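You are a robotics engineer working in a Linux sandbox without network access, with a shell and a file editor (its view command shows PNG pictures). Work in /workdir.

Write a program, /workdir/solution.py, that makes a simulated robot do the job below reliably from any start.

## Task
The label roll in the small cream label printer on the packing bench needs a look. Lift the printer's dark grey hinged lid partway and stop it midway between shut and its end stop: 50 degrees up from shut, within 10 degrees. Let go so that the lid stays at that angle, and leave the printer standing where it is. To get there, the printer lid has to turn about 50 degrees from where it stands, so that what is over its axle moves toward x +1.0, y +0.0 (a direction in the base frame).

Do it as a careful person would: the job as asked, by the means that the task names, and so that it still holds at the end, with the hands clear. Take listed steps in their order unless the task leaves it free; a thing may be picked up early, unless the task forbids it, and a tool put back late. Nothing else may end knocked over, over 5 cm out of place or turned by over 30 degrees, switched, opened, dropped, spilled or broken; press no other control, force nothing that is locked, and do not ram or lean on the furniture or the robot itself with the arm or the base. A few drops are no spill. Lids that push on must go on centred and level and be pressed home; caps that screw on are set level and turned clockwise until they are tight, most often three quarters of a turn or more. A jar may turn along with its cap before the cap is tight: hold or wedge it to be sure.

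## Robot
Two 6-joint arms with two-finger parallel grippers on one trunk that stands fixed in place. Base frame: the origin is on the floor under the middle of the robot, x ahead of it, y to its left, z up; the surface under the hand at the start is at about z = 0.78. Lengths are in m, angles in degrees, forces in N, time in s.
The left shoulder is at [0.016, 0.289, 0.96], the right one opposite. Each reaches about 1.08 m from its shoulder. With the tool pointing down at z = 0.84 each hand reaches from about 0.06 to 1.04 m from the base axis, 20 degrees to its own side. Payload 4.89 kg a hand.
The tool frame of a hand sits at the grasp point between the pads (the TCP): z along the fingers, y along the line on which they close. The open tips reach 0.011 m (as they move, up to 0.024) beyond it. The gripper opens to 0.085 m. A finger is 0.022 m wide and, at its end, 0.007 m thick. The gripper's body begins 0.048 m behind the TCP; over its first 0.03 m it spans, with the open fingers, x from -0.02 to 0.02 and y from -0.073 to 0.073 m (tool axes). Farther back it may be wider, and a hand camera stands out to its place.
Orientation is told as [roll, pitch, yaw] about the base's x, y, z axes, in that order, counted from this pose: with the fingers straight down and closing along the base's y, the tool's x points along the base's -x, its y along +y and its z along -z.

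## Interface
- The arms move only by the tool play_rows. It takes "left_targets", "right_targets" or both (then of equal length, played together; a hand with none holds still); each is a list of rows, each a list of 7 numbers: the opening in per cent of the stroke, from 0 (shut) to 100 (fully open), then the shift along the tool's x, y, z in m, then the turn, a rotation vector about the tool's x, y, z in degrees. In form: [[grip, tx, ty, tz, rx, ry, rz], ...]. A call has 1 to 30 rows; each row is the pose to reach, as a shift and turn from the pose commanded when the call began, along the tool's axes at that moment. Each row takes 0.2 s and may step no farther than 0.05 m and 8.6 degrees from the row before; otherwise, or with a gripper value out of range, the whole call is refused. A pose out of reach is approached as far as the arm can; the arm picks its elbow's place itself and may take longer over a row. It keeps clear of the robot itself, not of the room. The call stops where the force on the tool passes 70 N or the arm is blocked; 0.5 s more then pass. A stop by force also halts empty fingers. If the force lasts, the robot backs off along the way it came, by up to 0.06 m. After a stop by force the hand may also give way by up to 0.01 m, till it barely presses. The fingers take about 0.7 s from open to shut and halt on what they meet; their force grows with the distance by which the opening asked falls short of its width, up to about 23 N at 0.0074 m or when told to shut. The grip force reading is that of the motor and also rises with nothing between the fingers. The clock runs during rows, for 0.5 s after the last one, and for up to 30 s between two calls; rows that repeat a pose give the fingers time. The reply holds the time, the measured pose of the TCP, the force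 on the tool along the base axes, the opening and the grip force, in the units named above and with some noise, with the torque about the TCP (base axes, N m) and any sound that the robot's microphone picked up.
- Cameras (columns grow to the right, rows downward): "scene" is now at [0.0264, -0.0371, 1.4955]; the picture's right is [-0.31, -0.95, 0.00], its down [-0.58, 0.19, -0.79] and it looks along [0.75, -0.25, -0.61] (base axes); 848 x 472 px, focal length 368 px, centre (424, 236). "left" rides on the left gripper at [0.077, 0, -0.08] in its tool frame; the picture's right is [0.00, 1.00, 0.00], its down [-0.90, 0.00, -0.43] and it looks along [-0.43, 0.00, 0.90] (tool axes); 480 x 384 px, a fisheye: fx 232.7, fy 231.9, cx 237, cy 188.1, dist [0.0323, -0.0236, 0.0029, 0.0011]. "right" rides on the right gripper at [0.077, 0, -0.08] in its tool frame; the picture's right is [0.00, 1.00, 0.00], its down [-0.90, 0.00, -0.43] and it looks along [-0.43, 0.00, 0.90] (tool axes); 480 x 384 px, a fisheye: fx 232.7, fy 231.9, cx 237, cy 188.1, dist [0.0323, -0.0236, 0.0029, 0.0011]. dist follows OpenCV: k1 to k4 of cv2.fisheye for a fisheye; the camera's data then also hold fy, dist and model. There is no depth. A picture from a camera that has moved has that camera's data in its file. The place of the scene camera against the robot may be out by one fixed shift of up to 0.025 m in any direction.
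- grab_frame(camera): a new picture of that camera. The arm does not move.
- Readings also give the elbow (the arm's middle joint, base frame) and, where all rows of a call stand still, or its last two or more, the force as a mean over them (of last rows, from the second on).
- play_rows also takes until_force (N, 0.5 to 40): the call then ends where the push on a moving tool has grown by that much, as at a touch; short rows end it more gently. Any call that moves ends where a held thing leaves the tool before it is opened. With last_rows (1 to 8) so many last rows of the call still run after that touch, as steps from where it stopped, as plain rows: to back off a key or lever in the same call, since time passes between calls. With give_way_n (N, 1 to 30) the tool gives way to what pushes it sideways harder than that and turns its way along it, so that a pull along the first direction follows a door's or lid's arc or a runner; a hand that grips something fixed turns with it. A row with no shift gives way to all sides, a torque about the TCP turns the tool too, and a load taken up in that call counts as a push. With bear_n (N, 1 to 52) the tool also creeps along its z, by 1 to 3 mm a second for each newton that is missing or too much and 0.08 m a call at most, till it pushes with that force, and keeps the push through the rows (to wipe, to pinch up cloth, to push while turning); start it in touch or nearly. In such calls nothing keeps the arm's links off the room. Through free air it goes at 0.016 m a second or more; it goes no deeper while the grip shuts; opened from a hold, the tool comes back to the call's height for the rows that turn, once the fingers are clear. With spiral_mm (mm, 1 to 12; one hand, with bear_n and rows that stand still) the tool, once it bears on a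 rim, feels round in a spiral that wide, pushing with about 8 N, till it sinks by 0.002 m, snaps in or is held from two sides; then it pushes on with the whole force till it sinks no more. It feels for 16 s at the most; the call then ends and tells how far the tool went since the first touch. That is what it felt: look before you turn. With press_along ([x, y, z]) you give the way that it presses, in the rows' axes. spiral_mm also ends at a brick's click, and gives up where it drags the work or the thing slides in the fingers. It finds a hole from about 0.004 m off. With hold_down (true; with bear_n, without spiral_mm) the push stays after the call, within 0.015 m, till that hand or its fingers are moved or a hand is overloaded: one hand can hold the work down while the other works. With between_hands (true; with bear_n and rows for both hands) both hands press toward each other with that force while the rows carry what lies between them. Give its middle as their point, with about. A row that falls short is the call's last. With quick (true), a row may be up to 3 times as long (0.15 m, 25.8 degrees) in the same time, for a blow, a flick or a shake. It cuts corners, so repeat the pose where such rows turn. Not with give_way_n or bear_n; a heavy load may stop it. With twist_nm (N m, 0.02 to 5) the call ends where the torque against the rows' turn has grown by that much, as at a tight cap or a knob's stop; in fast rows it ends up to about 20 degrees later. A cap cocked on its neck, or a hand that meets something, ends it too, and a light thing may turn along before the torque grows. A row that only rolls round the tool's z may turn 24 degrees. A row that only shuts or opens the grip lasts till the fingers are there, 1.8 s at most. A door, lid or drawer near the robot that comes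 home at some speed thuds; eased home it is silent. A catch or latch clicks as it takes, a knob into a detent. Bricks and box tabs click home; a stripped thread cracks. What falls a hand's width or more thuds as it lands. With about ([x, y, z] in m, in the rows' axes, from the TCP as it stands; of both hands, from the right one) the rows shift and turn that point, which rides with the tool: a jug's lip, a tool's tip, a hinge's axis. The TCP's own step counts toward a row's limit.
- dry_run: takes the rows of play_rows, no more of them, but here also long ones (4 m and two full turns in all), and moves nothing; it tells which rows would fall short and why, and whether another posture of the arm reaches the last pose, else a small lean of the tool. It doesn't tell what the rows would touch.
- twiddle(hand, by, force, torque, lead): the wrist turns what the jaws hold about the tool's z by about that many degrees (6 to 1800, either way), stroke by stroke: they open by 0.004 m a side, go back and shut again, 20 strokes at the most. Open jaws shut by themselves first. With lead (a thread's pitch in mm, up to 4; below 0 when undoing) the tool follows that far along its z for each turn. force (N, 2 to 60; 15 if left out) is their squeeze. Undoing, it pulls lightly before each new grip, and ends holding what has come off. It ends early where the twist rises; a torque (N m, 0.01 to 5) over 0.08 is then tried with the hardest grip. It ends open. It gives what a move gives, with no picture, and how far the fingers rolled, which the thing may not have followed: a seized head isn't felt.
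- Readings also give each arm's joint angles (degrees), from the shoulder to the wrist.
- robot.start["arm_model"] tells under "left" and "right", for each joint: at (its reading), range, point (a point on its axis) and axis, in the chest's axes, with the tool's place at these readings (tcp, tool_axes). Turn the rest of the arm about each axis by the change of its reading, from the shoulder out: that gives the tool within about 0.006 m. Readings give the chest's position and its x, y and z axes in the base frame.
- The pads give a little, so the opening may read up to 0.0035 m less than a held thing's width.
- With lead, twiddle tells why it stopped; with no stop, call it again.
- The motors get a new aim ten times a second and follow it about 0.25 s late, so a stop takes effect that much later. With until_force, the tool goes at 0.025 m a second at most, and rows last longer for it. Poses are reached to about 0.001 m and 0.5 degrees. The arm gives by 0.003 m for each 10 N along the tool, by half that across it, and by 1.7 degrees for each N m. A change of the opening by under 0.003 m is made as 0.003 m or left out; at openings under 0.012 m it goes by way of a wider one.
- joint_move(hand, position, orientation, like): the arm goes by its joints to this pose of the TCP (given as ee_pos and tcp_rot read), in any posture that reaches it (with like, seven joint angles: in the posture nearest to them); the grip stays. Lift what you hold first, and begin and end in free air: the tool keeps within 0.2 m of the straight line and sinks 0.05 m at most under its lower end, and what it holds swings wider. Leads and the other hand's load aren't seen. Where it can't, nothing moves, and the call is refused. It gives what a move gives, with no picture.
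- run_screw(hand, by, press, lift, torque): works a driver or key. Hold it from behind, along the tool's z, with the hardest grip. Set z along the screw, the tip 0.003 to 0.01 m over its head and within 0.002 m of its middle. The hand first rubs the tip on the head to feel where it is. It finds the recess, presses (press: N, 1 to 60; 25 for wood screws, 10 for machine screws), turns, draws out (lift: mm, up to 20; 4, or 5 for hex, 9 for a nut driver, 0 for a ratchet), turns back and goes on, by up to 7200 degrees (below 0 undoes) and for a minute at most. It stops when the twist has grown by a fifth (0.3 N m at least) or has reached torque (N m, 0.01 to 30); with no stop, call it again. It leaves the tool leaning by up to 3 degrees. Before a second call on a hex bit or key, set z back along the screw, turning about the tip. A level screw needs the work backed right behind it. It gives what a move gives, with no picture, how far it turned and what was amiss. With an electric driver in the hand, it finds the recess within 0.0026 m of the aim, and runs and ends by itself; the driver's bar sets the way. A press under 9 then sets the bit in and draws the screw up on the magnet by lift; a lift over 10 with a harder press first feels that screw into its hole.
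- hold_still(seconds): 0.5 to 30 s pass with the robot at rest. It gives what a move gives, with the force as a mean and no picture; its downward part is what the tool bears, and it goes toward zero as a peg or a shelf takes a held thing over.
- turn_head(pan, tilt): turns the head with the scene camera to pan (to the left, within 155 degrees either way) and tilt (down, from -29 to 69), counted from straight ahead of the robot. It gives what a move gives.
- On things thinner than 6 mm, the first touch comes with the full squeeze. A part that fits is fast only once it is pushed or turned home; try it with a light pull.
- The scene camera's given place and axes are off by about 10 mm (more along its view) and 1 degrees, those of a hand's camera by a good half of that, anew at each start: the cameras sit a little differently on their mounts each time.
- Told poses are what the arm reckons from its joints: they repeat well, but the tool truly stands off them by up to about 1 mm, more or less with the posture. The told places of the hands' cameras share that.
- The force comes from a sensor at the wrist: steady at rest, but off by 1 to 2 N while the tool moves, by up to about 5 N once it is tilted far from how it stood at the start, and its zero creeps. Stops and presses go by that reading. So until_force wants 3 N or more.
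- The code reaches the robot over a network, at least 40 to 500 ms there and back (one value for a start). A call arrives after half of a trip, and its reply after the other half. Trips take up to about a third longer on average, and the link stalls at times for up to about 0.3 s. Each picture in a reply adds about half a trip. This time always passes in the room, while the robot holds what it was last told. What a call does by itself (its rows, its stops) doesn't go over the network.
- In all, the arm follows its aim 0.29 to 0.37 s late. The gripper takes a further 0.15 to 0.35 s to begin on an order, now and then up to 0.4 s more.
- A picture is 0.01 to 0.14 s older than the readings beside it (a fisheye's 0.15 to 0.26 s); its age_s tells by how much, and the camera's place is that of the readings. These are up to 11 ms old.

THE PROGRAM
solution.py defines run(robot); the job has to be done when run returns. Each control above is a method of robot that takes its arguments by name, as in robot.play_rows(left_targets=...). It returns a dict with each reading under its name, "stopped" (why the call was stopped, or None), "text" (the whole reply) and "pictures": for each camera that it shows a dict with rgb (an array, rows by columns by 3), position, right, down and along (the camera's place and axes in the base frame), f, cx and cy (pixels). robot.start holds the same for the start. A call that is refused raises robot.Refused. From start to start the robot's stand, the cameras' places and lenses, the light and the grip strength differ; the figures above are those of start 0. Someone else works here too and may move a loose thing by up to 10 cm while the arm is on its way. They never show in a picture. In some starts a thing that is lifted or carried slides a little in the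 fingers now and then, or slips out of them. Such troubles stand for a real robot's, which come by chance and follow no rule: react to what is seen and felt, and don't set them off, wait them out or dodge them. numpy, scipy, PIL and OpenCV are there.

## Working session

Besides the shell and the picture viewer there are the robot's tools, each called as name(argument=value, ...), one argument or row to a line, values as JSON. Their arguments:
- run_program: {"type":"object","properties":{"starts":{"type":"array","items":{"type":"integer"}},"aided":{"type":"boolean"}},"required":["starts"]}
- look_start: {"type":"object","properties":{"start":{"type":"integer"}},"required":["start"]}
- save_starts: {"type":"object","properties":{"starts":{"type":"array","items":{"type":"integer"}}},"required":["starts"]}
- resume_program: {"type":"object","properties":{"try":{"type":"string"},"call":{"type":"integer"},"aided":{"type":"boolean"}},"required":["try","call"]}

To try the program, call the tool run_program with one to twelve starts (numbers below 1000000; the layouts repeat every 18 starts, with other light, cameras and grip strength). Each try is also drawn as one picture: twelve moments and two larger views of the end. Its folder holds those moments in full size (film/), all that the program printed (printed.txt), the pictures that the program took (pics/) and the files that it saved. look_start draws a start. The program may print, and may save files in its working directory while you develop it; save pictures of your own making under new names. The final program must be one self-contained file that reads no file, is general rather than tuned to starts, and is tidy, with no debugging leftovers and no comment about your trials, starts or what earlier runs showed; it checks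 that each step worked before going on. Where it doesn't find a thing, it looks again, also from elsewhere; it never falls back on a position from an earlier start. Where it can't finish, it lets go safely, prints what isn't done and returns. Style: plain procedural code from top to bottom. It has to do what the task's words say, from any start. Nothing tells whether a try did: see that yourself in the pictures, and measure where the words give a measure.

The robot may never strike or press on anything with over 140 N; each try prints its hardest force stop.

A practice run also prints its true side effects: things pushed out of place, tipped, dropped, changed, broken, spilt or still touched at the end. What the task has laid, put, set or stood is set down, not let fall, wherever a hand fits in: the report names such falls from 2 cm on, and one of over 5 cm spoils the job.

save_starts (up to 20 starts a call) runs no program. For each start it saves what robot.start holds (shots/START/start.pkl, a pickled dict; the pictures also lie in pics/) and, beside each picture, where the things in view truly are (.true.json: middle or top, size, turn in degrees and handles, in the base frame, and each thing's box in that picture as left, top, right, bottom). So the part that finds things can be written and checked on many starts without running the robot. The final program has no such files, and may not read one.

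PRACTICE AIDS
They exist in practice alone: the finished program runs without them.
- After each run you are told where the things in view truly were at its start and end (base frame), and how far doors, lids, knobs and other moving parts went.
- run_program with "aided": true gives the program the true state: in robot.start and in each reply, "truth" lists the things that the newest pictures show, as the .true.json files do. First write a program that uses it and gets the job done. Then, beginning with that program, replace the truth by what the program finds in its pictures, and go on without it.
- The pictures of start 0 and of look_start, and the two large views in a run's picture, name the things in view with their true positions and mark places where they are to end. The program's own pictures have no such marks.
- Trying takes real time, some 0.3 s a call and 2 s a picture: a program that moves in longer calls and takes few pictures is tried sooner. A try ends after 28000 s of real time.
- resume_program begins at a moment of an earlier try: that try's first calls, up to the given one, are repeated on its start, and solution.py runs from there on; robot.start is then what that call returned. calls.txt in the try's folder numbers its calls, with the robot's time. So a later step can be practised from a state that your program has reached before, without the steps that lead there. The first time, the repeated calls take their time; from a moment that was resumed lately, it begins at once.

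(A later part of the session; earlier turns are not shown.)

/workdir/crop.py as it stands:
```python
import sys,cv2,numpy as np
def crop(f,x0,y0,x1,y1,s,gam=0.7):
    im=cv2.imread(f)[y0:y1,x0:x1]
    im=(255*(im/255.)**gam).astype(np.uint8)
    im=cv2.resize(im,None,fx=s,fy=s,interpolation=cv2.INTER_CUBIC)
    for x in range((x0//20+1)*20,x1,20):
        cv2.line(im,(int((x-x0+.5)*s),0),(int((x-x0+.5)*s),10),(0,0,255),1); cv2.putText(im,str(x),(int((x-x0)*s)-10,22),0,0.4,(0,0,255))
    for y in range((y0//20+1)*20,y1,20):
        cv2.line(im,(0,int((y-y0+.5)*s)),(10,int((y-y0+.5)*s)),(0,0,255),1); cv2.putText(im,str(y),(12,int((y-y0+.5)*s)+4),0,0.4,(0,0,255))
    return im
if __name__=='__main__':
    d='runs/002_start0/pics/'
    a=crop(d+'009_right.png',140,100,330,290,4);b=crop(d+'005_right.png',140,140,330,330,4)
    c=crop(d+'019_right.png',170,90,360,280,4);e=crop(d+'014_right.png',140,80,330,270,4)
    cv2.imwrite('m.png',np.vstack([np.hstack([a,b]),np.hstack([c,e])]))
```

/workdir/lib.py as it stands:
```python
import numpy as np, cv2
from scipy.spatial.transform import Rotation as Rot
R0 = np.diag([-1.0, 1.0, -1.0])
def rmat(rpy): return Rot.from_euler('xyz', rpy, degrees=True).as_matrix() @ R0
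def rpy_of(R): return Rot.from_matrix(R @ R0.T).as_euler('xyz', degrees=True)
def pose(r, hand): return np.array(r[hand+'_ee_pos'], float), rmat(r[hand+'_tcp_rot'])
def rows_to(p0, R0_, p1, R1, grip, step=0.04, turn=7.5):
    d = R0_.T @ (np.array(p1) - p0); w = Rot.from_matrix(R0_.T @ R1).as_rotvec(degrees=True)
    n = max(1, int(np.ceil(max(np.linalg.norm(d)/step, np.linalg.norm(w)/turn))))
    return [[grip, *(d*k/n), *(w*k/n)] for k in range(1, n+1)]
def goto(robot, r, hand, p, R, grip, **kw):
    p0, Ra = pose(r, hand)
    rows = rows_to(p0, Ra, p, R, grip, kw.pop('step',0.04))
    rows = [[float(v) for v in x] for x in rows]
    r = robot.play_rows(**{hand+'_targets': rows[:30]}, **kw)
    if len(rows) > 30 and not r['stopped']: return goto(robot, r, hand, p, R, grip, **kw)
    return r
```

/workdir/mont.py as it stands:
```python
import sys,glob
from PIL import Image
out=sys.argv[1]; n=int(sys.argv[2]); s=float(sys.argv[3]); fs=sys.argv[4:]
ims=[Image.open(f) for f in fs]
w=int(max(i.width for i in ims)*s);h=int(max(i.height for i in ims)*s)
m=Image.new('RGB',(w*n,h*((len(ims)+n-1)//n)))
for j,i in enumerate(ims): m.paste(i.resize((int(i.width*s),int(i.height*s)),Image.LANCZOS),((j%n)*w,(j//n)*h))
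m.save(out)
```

View /workdir/m.png

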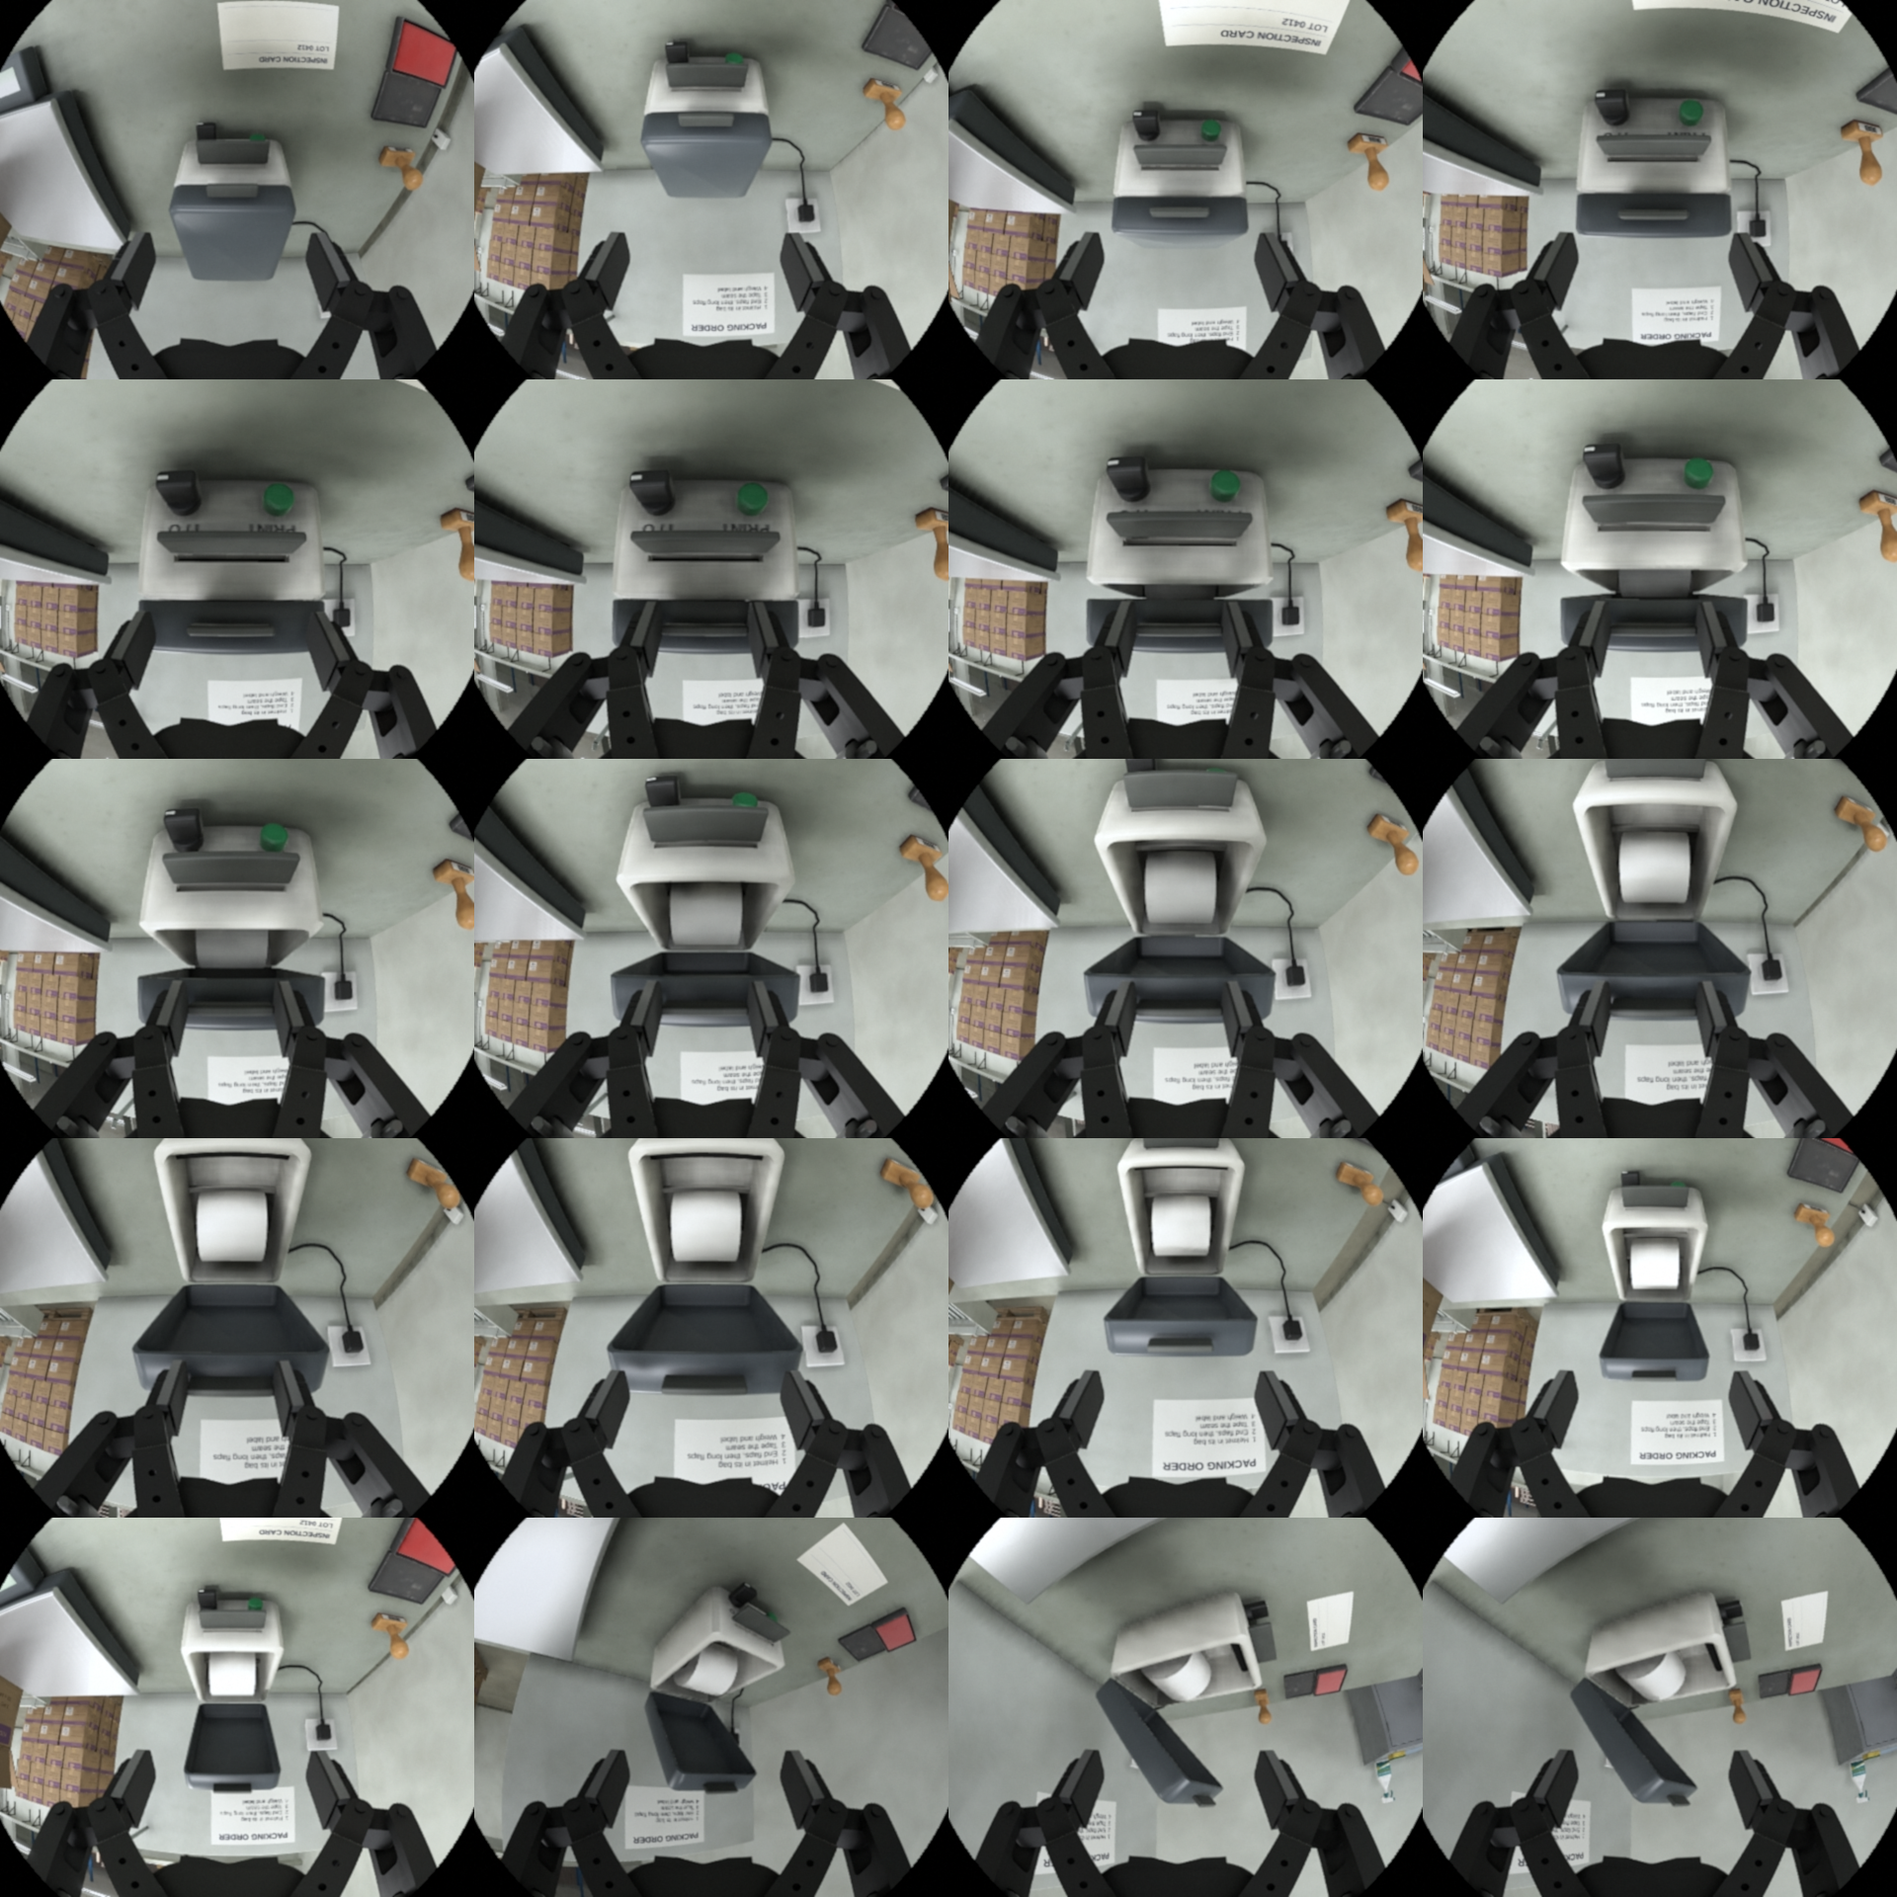

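View /workdir/runs/004_start0/film.png

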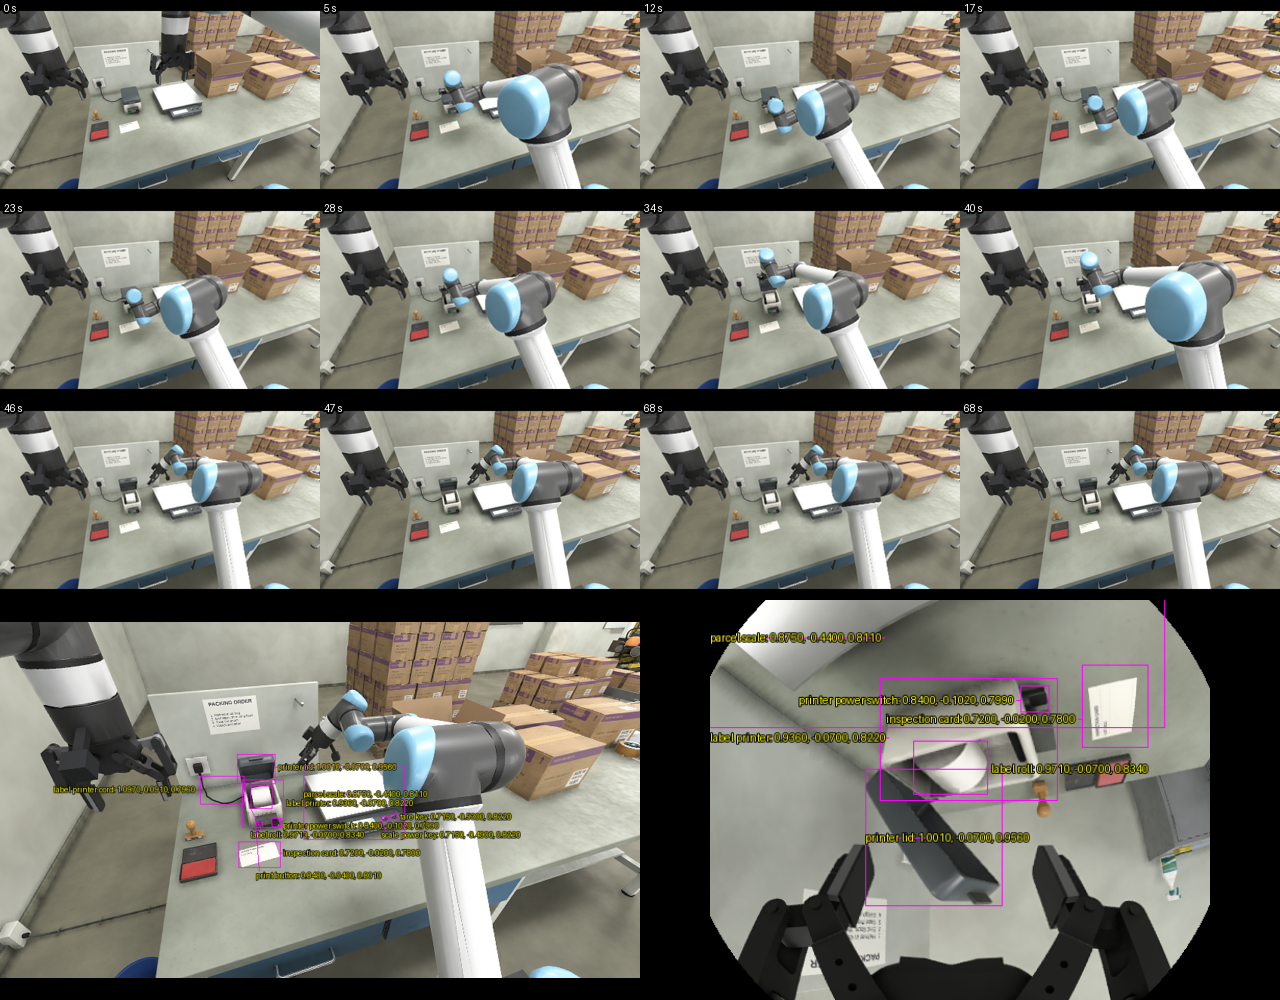

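```bash
cd /workdir; python3 - <<'EOF'
from crop import *
a=crop('runs/004_start0/pics/005_right.png',90,220,190,330,7,0.5);b=crop('runs/004_start0/pics/005_right.png',280,220,380,330,7,0.5)
c=crop('shots/4/pics/000_right.png',90,220,190,330,7,0.5);d=crop('shots/4/pics/000_right.png',280,220,380,330,7,0.5)
cv2.imwrite('m.png',np.vstack([np.hstack([a,b]),np.hstack([c,d])]))
EOF
python3 mont.py m1.png 6 0.65 $(for i in $(seq 0 17); do echo shots/$i/pics/000_right.png shots/$i/pics/000_left.png; done); for i in 0 1 2 3 4 5; do cat shots/$i/pics/000_right.json; echo; done
```

```text
{"position": [0.3572, -0.1907, 1.3428], "right": [-0.0004, 1.0, 0.0001], "down": [0.9029, 0.0003, 0.4297], "along": [0.4297, 0.0002, -0.9029], "f": 232.7, "cx": 237.0, "cy": 188.1, "fy": 231.9, "dist": [0.0323, -0.0236, 0.0029, 0.0011], "model": "fisheye", "age_s": 0.185}
{"position": [0.3442, -0.2181, 1.3316], "right": [0.0013, 1.0, -0.0006], "down": [0.9025, -0.001, 0.4307], "along": [0.4307, -0.0011, -0.9025], "f": 232.7, "cx": 237.0, "cy": 188.1, "fy": 231.9, "dist": [0.0323, -0.0236, 0.0029, 0.0011], "model": "fisheye", "age_s": 0.195}
{"position": [0.4501, -0.1897, 1.2573], "right": [0.0018, 1.0, -0.0011], "down": [0.9032, -0.0011, 0.4292], "along": [0.4292, -0.0018, -0.9032], "f": 232.7, "cx": 237.0, "cy": 188.1, "fy": 231.9, "dist": [0.0323, -0.0236, 0.0029, 0.0011], "model": "fisheye", "age_s": 0.215}
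{"position": [0.4319, -0.2339, 1.2798], "right": [-0.0003, 1.0, 0.0002], "down": [0.903, 0.0001, 0.4296], "along": [0.4296, 0.0003, -0.903], "f": 232.7, "cx": 237.0, "cy": 188.1, "fy": 231.9, "dist": [0.0323, -0.0236, 0.0029, 0.0011], "model": "fisheye", "age_s": 0.2}
{"position": [0.4221, -0.2549, 1.2741], "right": [0.0047, 1.0, 0.0012], "down": [0.9038, -0.0048, 0.428], "along": [0.428, -0.0009, -0.9038], "f": 232.7, "cx": 237.0, "cy": 188.1, "fy": 231.9, "dist": [0.0323, -0.0236, 0.0029, 0.0011], "model": "fisheye", "age_s": 0.193}
{"position": [0.4366, -0.2234, 1.2911], "right": [0.0005, 1.0, -0.0], "down": [0.903, -0.0005, 0.4298], "along": [0.4298, -0.0003, -0.903], "f": 232.7, "cx": 237.0, "cy": 188.1, "fy": 231.9, "dist": [0.0323, -0.0236, 0.0029, 0.0011], "model": "fisheye", "age_s": 0.204}
```

View /workdir/m.png

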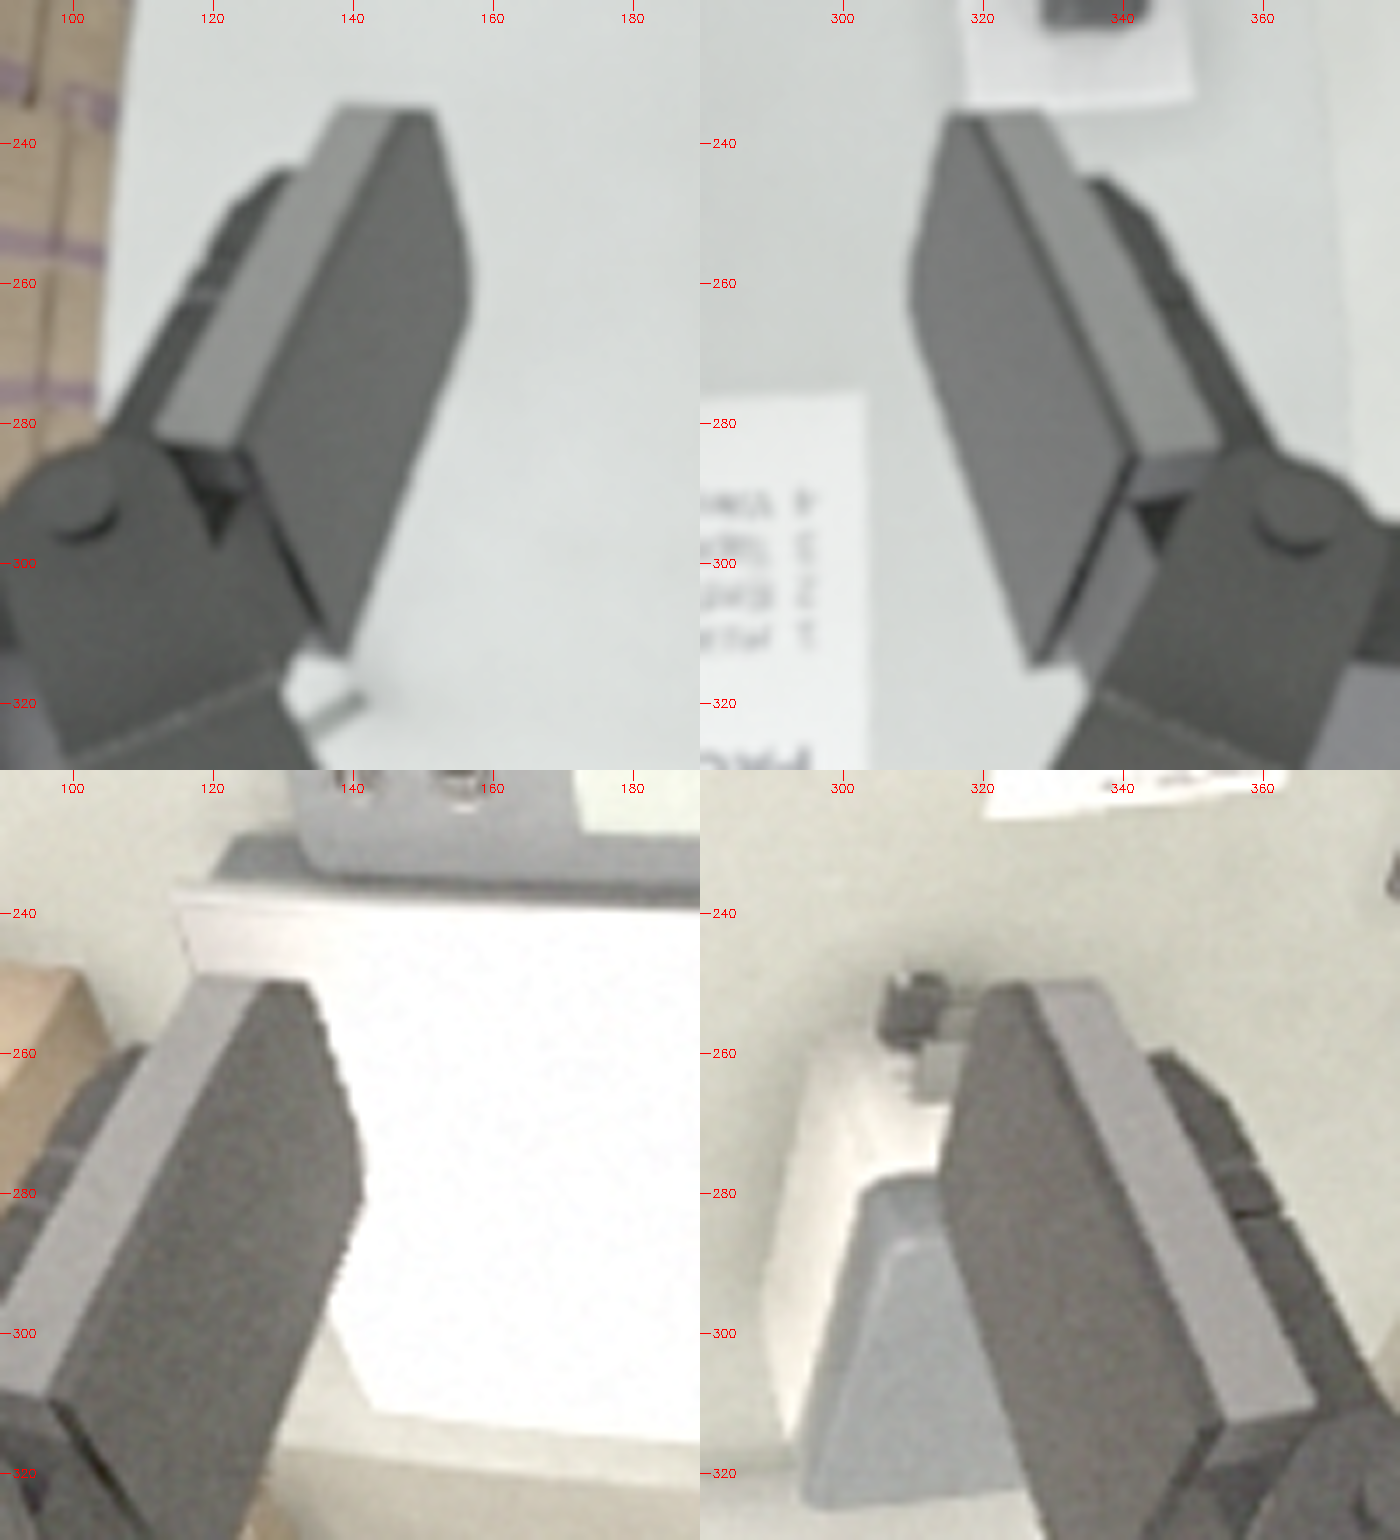

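View /workdir/m1.png

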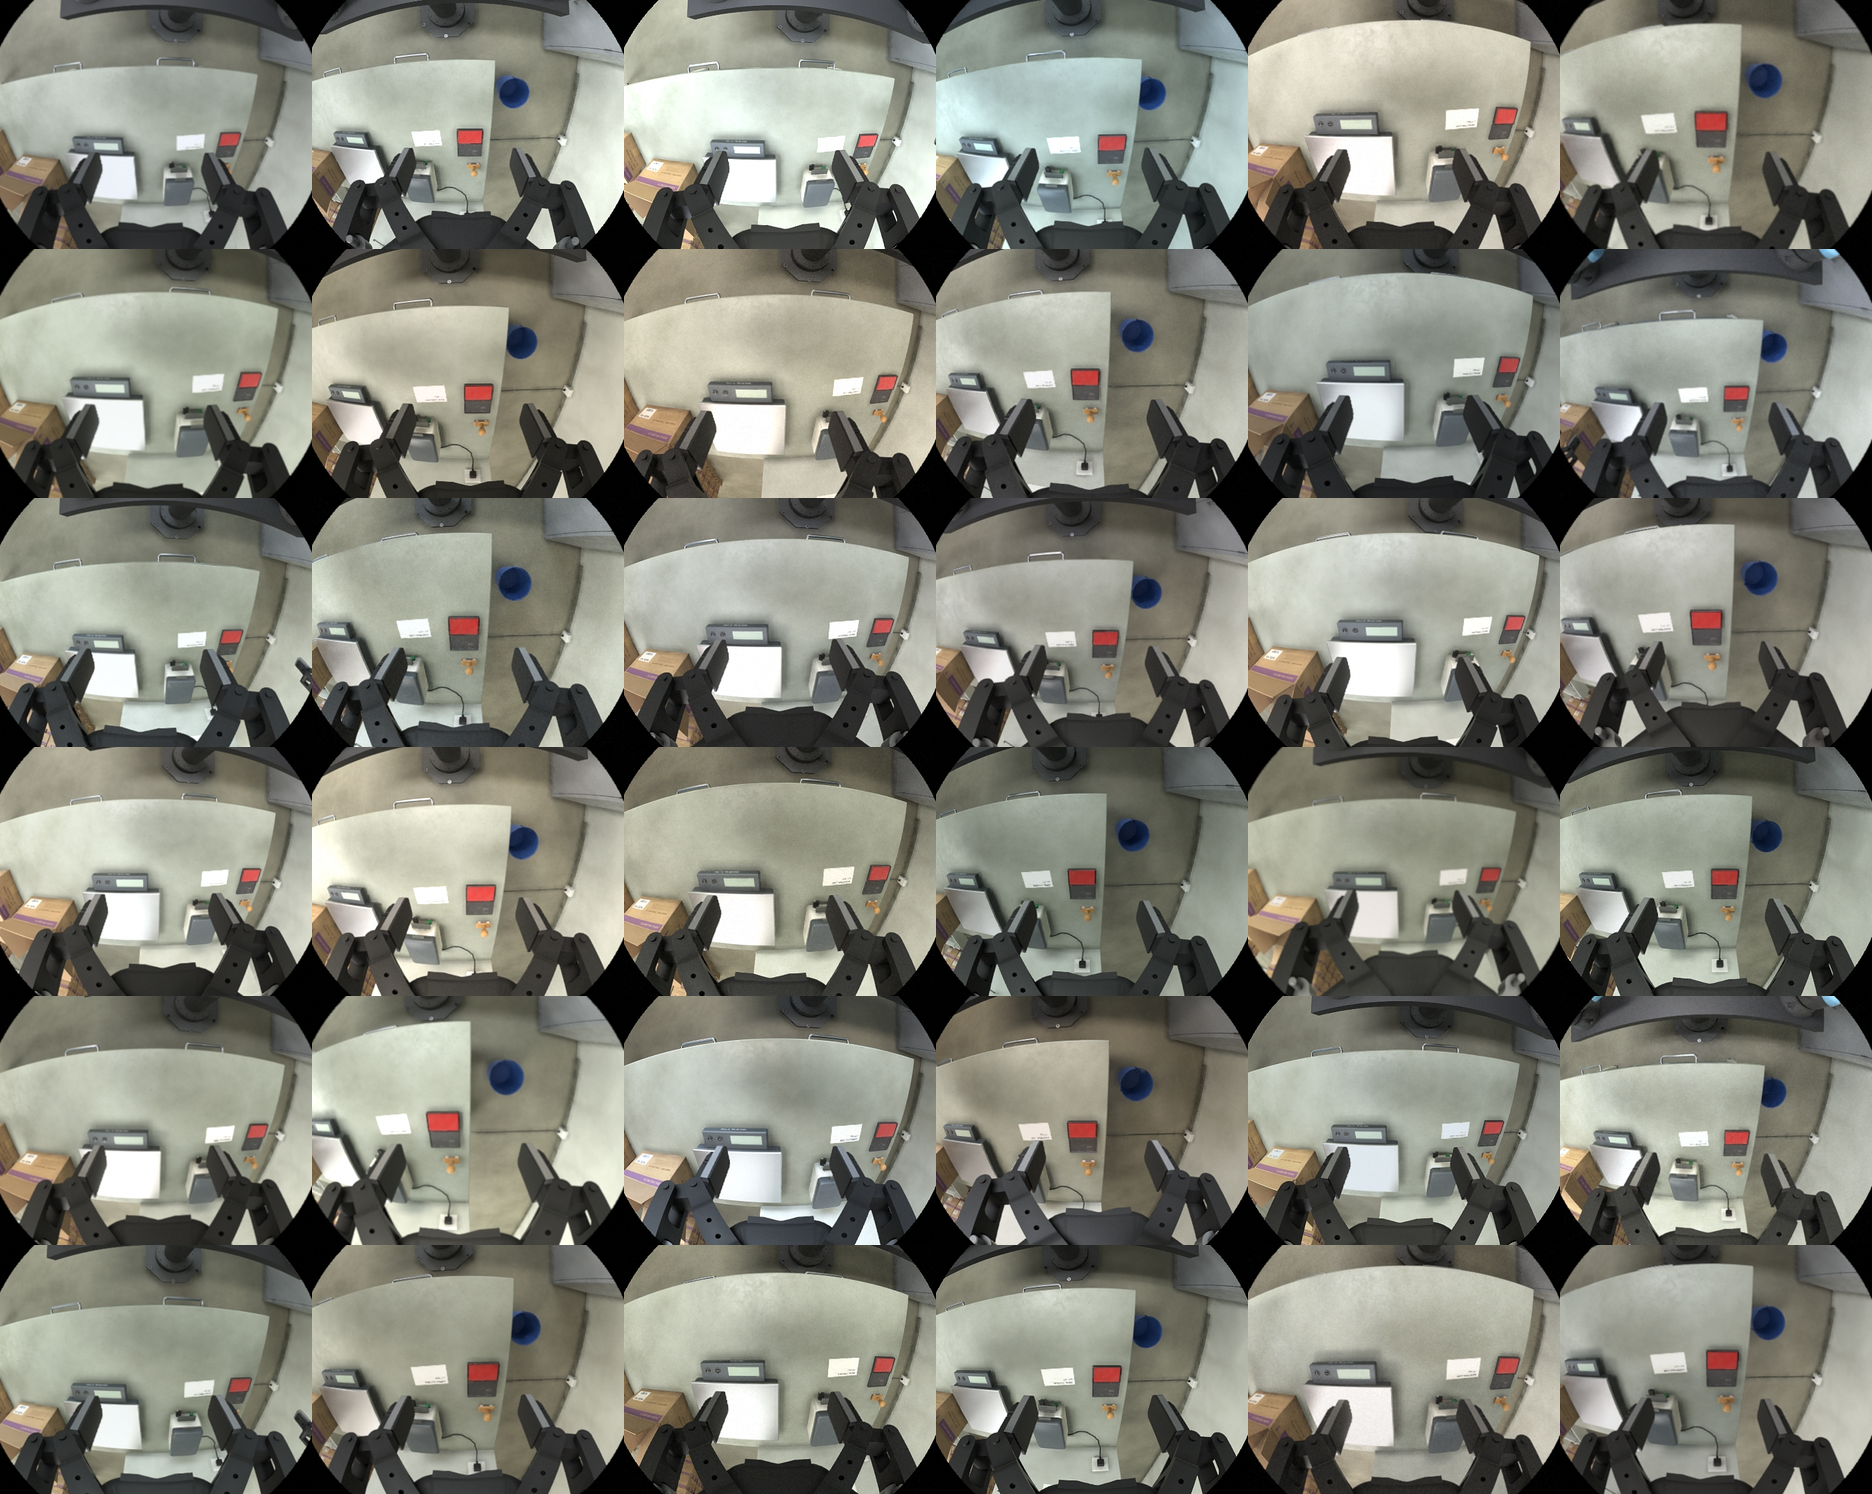

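```bash
cd /workdir; cat lib.py > solution.py; cat >> solution.py <<'EOF'
import pickle
def run(robot):
    r = robot.start; data=[]
    rng=np.random.default_rng(int(r['left_ee_pos'][0]*1e4))
    lid=lambda r:[x for x in r['truth'] if x['name']=='printer lid'][0]
    piv = np.array(lid(r)['pivot']); hand='right' if rng.random()<0.6 else 'left'
    other='left' if hand=='right' else 'right'
    p,R=pose(r,other); r=goto(robot,r,other,[0.42,0.36 if other=='left' else -0.36,1.25],R,100)
    def snap(tag):
        g=robot.grab_frame(camera=hand); t=lid(g)
        data.append(dict(tag=tag,pic=g['pictures'][hand],pose=pose(r,hand),truth=t,hand=hand,width=r[hand+'_gripper_width']))
        print(tag,hand,r['clock'],r['stopped'],r[hand+'_gripper_width'],t['pivot'],t['axis'],t['now'],[l for l in r['text'].split('\n') if 'reach' in l or 'short' in l])
        return np.array(t['pivot'])
    def grasp(theta, a, back=0.0):
        R = rmat([0,-a,0])
        c = piv + Rot.from_euler('y', theta, degrees=True).apply([-0.197,0,0.016])
        return c - R[:,2]*(0.0212-0.005+back) + R[:,0]*0.007, R
    r = goto(robot, r, hand, piv+[-0.318,0,0.13]+np.r_[rng.uniform(-.07,.07,2),0], rmat([0,-40,rng.uniform(-15,15)]), 100); piv=snap('far')
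    r = goto(robot, r, hand, piv+[-0.27,0,0.12], rmat([0,-35,0]), 100); piv=snap('look')
    r = goto(robot, r, hand, *grasp(0,55,0.045), 100); piv=snap('pre')
    r = goto(robot, r, hand, *grasp(0,55), 100, until_force=5)
    r = robot.play_rows(**{hand+'_targets':[[0,0,0,0,0,0,0]]*2})
    end=rng.choice([8,20,35,50,50,50,65]); tilt=55-end*0.3
    p0,Ra = pose(r,hand); rows=[]
    for x in np.linspace(0,end,21)[1:]:
        p,R = grasp(x,55-x*0.3)
        rows.append([0,*map(float,Ra.T@(p-p0)),*map(float,Rot.from_matrix(Ra.T@R).as_rotvec(degrees=True))])
    d=robot.dry_run(**{hand+'_targets':rows}); print({k:v for k,v in d.items() if k!='pictures'})
    d=robot.dry_run(**{hand+'_targets':[[0,0,0,0.1,0,0,0],[0,-0.3,0,0.2,0,0,0]]}); print({k:v for k,v in d.items() if k!='pictures'})
    r = robot.play_rows(**{hand+'_targets':rows}); print(r[hand+'_gripper_width'],r[hand+'_wrist_force'])
    r = robot.play_rows(**{hand+'_targets':[[100,0,0,0,0,0,0]]*2})
    r = goto(robot, r, hand, *grasp(end,tilt,0.045), 100); snap('back')
    r = goto(robot, r, hand, piv+[-0.29,0,0.2], rmat([0,-40,0]), 100); snap('check')
    pickle.dump(data,open('data.pkl','wb'))
EOF
```

```text
(no output)
```

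run_program(
  starts=[1,2,3,4,5,6,7,8,9,10,11,12],
  aided=true,
)

```text
start 1: the program ran to its end; ended at 24 s after 17 calls; force stops 0; side effects: none; picture: runs/005_start1/film.png
truly, at the start (base frame, m): printer lid middle [0.947, -0.02, 0.891], turned to -0.0 degrees (shut 0.0, open 100.0)
truly, at the end (base frame, m): printer lid middle [0.952, -0.02, 0.905], turned to 8.4 degrees (shut 0.0, open 100.0); printer power switch middle [0.84, -0.052, 0.799], turned to 90.0 degrees (shut 0.0, open 90.0); print button middle [0.847, 0.01, 0.801], slid to -0.0 (shut 0.0, open 0.004); inspection card middle [0.72, 0.03, 0.78], turned -86.0 degrees; label roll middle [0.97, -0.02, 0.834], turned -90.0 degrees; label printer middle [0.935, -0.02, 0.822], turned -90.0 degrees; ink pad middle [0.74, 0.22, 0.788], turned -90.0 degrees; rubber stamp middle [0.87, 0.24, 0.819], turned -90.0 degrees
truly, parts that move: printer lid turns from 0 (shut) to 100 (open) degrees: -0 at the start, -0 to 8.4 on the way, 8.4 at the end; printer power switch turns from 0 (shut) to 90 (open) degrees: 90 at the start, 90 to 90 on the way, 90 at the end; print button slides from 0 (shut) to 4 (open) mm: -0 at the start, -0 to -0 on the way, -0 at the end; left bench drawer slides from 0 (shut) to 380 (open) mm: 0 at the start, 0 to 0 on the way, 0 at the end; scale power key slides from 0 (shut) to 2 (open) mm: -0 at the start, -0 to -0 on the way, -0 at the end
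 at the shoulder); short by 0.144 m and 0.0 degrees; no clear posture reaches the last pose from here)', 'right hand would fall short': 'row 2 (row 2: joint 3 at its end (1 is at the shoulder); short by 0.144 m and 0.0 degrees; no clear posture reaches the last pose from here)', 'truth': [{'name': 'printer lid', 'centre': [0.947, -0.02, 0.891], 'handles': [[0.846, -0.02, 0.883]], 'moves': 'turns', 'axis': [0.0, 1.0, 0.0], 'pivot': [1.043, -0.02, 0.867], 'now': -0.0, 'shut_open': [0.0, 100.0]}, {'name': 'print button', 'centre': [0.847, 0.01, 0.801], 'handles': [[0.841, 0.01, 0.801]], 'moves': 'slides', 'axis': [1.0, 0.0, 0.0], 'now': -0.0, 'shut_open': [0.0, 0.004]}, {'name': 'printer power switch', 'centre': [0.839, -0.052, 0.799], 'handles': [[0.833, -0.052, 0.799]], 'moves': 'turns', 'axis': [1.0, 0.0, 0.0], 'pivot': [0.855, -0.052, 0.799], 'now': 90.0, 'shut_open': [0.0, 90.0]}, {'name': 'label printer', 'centre': [0.935, -0.02, 0.822], 'size': [0.13, 0.22, 0.085], 'yaw': -90.0, 'tilt': 0, 'foot_top_z': [0.78, 0.865]}, {'name': 'inspection card', 'centre': [0.72, 0.03, 0.78], 'size': [0.127, 0.076, 0.0], 'yaw': -86.0, 'tilt': 0, 'foot_top_z': [0.78, 0.78]}, {'name': 'rubber stamp', 'centre': [0.87, 0.24, 0.819], 'size': [0.062, 0.032, 0.078], 'yaw': -90.0, 'tilt': 0, 'foot_top_z': [0.78, 0.858], 'handles': [[0.87, 0.24, 0.841]]}, {'name': 'ink pad', 'centre': [0.74, 0.22, 0.788], 'size': [0.11, 0.144, 0.016], 'yaw': -90.0, 'tilt': 0, 'foot_top_z': [0.78, 0.796]}, {'name': 'label printer cord', 'centre': [1.097, 0.141, 0.796], 'corners': [[1.167, 0.212, 0.82], [1.123, 0.202, 0.783], [1.046, 0.01, 0.805], [1.052, 0.012, 0.802]], 'top_z': 0.87}, {'name': 'left bench drawer', 'centre': [0.582, -0.04, 0.641], 'handles': [[0.364, -0.04, 0.665]], 'moves': 'slides', 'axis':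 [-1.0, 0.0, 0.0], 'now': 0.0, 'shut_open': [0.0, 0.38]}, {'name': 'parcel scale', 'centre': [0.875, -0.39, 0.811], 'size': [0.34, 0.38, 0.062], 'yaw': -90.0, 'tilt': 0, 'foot_top_z': [0.78, 0.842]}, {'name': 'label printer plug', 'centre': [1.177, 0.21, 0.9], 'size': [0.036, 0.04, 0.043], 'yaw': -90.0, 'tilt': 90, 'foot_top_z': [0.88, 0.92]}, {'name': 'scale power key', 'centre': [0.715, -0.44, 0.822], 'handles': [[0.715, -0.44, 0.823]], 'moves': 'slides', 'axis': [0.0, 0.0, -1.0], 'now': -0.0, 'shut_open': [0.0, 0.002]}]}
0.05 [-3.0, 0.6, -0.9]
back right 21.6 None 0.0851 [1.043, -0.02, 0.867] [0.0, 1.0, 0.0] 8.4 []
check right 23.4 None 0.0851 [1.043, -0.02, 0.867] [0.0, 1.0, 0.0] 8.4 []

start 2: the program ran to its end; ended at 23 s after 17 calls; force stops 0; side effects: none; picture: runs/005_start2/film.png
truly, at the start (base frame, m): printer lid middle [0.897, -0.02, 0.891], turned to -0.0 degrees (shut 0.0, open 100.0); ink pad middle [0.69, 0.22, 0.788], turned -90.0 degrees
truly, at the end (base frame, m): printer lid middle [0.929, -0.02, 0.942], turned to 35.1 degrees (shut 0.0, open 100.0); printer power switch middle [0.79, -0.053, 0.799], turned to 90.0 degrees (shut 0.0, open 90.0); print button middle [0.797, 0.009, 0.801], slid to -0.0 (shut 0.0, open 0.004); inspection card middle [0.67, 0.03, 0.78], turned -86.0 degrees; label roll middle [0.92, -0.02, 0.834], turned -90.0 degrees; label printer middle [0.885, -0.02, 0.822], turned -90.0 degrees; ink pad middle [0.69, 0.22, 0.788], turned -90.0 degrees; rubber stamp middle [0.82, 0.24, 0.819], turned -90.0 degrees
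truly, parts that move: printer lid turns from 0 (shut) to 100 (open) degrees: -0 at the start, -0 to 35.1 on the way, 35.1 at the end; printer power switch turns from 0 (shut) to 90 (open) degrees: 90 at the start, 90 to 90 on the way, 90 at the end; print button slides from 0 (shut) to 4 (open) mm: -0 at the start, -0 to -0 on the way, -0 at the end; left bench drawer slides from 0 (shut) to 380 (open) mm: 0 at the start, 0 to 0 on the way, 0 at the end; scale power key slides from 0 (shut) to 2 (open) mm: -0 at the start, -0 to -0 on the way, -0 at the end; tare key slides from 0 (shut) to 2 (open) mm: -0 at the start, -0 to -0 on the way, -0 at the end
at the shoulder); short by 0.109 m and 0.0 degrees; no clear posture reaches the last pose from here)', 'left hand would fall short': 'row 2 (row 2: joint 3 at its end (1 is at the shoulder); short by 0.109 m and 0.0 degrees; no clear posture reaches the last pose from here)', 'truth': [{'name': 'printer lid', 'centre': [0.897, -0.02, 0.891], 'handles': [[0.796, -0.02, 0.883]], 'moves': 'turns', 'axis': [0.0, 1.0, 0.0], 'pivot': [0.993, -0.02, 0.867], 'now': -0.0, 'shut_open': [0.0, 100.0]}, {'name': 'print button', 'centre': [0.797, 0.01, 0.801], 'handles': [[0.791, 0.01, 0.801]], 'moves': 'slides', 'axis': [1.0, 0.0, 0.0], 'now': -0.0, 'shut_open': [0.0, 0.004]}, {'name': 'printer power switch', 'centre': [0.79, -0.052, 0.799], 'handles': [[0.783, -0.052, 0.799]], 'moves': 'turns', 'axis': [1.0, 0.0, 0.0], 'pivot': [0.805, -0.052, 0.799], 'now': 90.0, 'shut_open': [0.0, 90.0]}, {'name': 'label printer', 'centre': [0.885, -0.02, 0.822], 'size': [0.13, 0.22, 0.085], 'yaw': -90.0, 'tilt': 0, 'foot_top_z': [0.78, 0.865]}, {'name': 'inspection card', 'centre': [0.67, 0.03, 0.78], 'size': [0.127, 0.076, 0.0], 'yaw': -86.0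, 'tilt': 0, 'foot_top_z': [0.78, 0.78]}, {'name': 'rubber stamp', 'centre': [0.82, 0.24, 0.819], 'size': [0.062, 0.032, 0.078], 'yaw': -90.0, 'tilt': 0, 'foot_top_z': [0.78, 0.858], 'handles': [[0.82, 0.24, 0.841]]}, {'name': 'ink pad', 'centre': [0.69, 0.22, 0.788], 'size': [0.11, 0.144, 0.016], 'yaw': -90.0, 'tilt': 0, 'foot_top_z': [0.78, 0.796]}, {'name': 'label printer cord', 'centre': [1.047, 0.141, 0.796], 'corners': [[1.117, 0.212, 0.82], [1.073, 0.202, 0.783], [0.996, 0.01, 0.805], [1.002, 0.012, 0.802]], 'top_z': 0.87}, {'name': 'left bench drawer', 'centre': [0.532, -0.04, 0.641], 'handles': [[0.314, -0.04, 0.665]], 'moves': 'slides', 'axis': [-1.0, 0.0, 0.0], 'now': 0.0, 'shut_open': [0.0, 0.38]}, {'name': 'parcel scale', 'centre': [0.825, -0.39, 0.811], 'size': [0.34, 0.38, 0.062], 'yaw': -90.0, 'tilt': 0, 'foot_top_z': [0.78, 0.842]}, {'name': 'label printer plug', 'centre': [1.127, 0.21, 0.9], 'size': [0.036, 0.04, 0.043], 'yaw': -90.0, 'tilt': 90, 'foot_top_z': [0.88, 0.92]}, {'name': 'scale power key', 'centre': [0.665, -0.44, 0.822], 'handles': [[0.665, -0.44, 0.823]], 'moves': 'slides', 'axis': [0.0, 0.0, -1.0], 'now': -0.0, 'shut_open': [0.0, 0.002]}]}
0.0501 [-1.9, -0.2, -2.2]
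back left 21.4 None 0.0851 [0.993, -0.02, 0.867] [0.0, 1.0, 0.0] 35.1 []
check left 23.1 None 0.0851 [0.993, -0.02, 0.867] [0.0, 1.0, 0.0] 35.1 []

start 3: the program ran to its end; ended at 23 s after 17 calls; force stops 0; side effects: none; picture: runs/005_start3/film.png
truly, at the start (base frame, m): printer lid middle [0.947, -0.07, 0.891], turned to -0.0 degrees (shut 0.0, open 100.0)
truly, at the end (base frame, m): printer lid middle [1.001, -0.07, 0.956], turned to 50.5 degrees (shut 0.0, open 100.0); printer power switch middle [0.84, -0.102, 0.799], turned to 90.0 degrees (shut 0.0, open 90.0); print button middle [0.847, -0.04, 0.801], slid to -0.0 (shut 0.0, open 0.004); inspection card middle [0.72, -0.02, 0.78], turned -86.0 degrees; label roll middle [0.97, -0.07, 0.834], turned -90.0 degrees; label printer middle [0.935, -0.07, 0.822], turned -90.0 degrees; ink pad middle [0.74, 0.17, 0.788], turned -90.0 degrees; rubber stamp middle [0.87, 0.19, 0.819], turned -90.0 degrees
truly, parts that move: printer lid turns from 0 (shut) to 100 (open) degrees: -0 at the start, -0 to 50.5 on the way, 50.5 at the end; printer power switch turns from 0 (shut) to 90 (open) degrees: 90 at the start, 90 to 90 on the way, 90 at the end; left bench drawer slides from 0 (shut) to 380 (open) mm: 0 at the start, 0 to 0 on the way, 0 at the end; scale power key slides from 0 (shut) to 2 (open) mm: -0 at the start, -0 to -0 on the way, -0 at the end; print button slides from 0 (shut) to 4 (open) mm: -0 at the start, -0 to -0 on the way, -0 at the end
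w 2: joint 3 at its end (1 is at the shoulder); short by 0.204 m and 0.0 degrees; no clear posture reaches the last pose from here)', 'truth': [{'name': 'printer lid', 'centre': [0.947, -0.07, 0.891], 'handles': [[0.846, -0.07, 0.883]], 'moves': 'turns', 'axis': [0.0, 1.0, 0.0], 'pivot': [1.043, -0.07, 0.867], 'now': -0.0, 'shut_open': [0.0, 100.0]}, {'name': 'print button', 'centre': [0.847, -0.04, 0.801], 'handles': [[0.841, -0.04, 0.801]], 'moves': 'slides', 'axis': [1.0, 0.0, 0.0], 'now': -0.0, 'shut_open': [0.0, 0.004]}, {'name': 'printer power switch', 'centre': [0.84, -0.102, 0.799], 'handles': [[0.833, -0.102, 0.799]], 'moves': 'turns', 'axis': [1.0, 0.0, 0.0], 'pivot': [0.855, -0.102, 0.799], 'now': 90.0, 'shut_open': [0.0, 90.0]}, {'name': 'label printer', 'centre': [0.935, -0.07, 0.822], 'size': [0.13, 0.22, 0.085], 'yaw': -90.0, 'tilt': 0, 'foot_top_z': [0.78, 0.865]}, {'name': 'label roll', 'centre': [0.97, -0.07, 0.834], 'size': [0.07, 0.084, 0.084], 'yaw': -90.0, 'tilt': 0, 'foot_top_z': [0.792, 0.876]}, {'name': 'inspection card', 'centre': [0.72, -0.02, 0.78], 'size': [0.127, 0.076, 0.0], 'yaw': -86.0, 'tilt': 0, 'foot_top_z': [0.78, 0.78]}, {'name': 'rubber stamp', 'centre': [0.87, 0.19, 0.819], 'size': [0.062, 0.032, 0.078], 'yaw': -90.0, 'tilt': 0, 'foot_top_z': [0.78, 0.858], 'handles': [[0.87, 0.19, 0.841]]}, {'name': 'ink pad', 'centre': [0.74, 0.17, 0.788], 'size': [0.11, 0.144, 0.016], 'yaw': -90.0, 'tilt': 0, 'foot_top_z': [0.78, 0.796]}, {'name': 'label printer cord', 'centre': [1.097, 0.091, 0.796], 'corners': [[1.167, 0.162, 0.82], [1.123, 0.152, 0.783], [1.046, -0.04, 0.805], [1.052, -0.038, 0.802]], 'top_z': 0.87}, {'name': 'left bench drawer', 'centre': [0.582, -0.09, 0.641], 'handles': [[0.364, -0.09, 0.665]], 'moves': 'slides', 'axis': [-1.0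, 0.0, 0.0], 'now': 0.0, 'shut_open': [0.0, 0.38]}, {'name': 'parcel scale', 'centre': [0.875, -0.44, 0.811], 'size': [0.34, 0.38, 0.062], 'yaw': -90.0, 'tilt': 0, 'foot_top_z': [0.78, 0.842]}, {'name': 'label printer plug', 'centre': [1.177, 0.16, 0.9], 'size': [0.036, 0.04, 0.043], 'yaw': -90.0, 'tilt': 90, 'foot_top_z': [0.88, 0.92]}, {'name': 'scale power key', 'centre': [0.715, -0.49, 0.822], 'handles': [[0.715, -0.49, 0.823]], 'moves': 'slides', 'axis': [0.0, 0.0, -1.0], 'now': -0.0, 'shut_open': [0.0, 0.002]}]}
0.05 [-1.5, -2.6, -3.2]
back left 20.6 None 0.0852 [1.043, -0.07, 0.867] [0.0, 1.0, 0.0] 50.5 []
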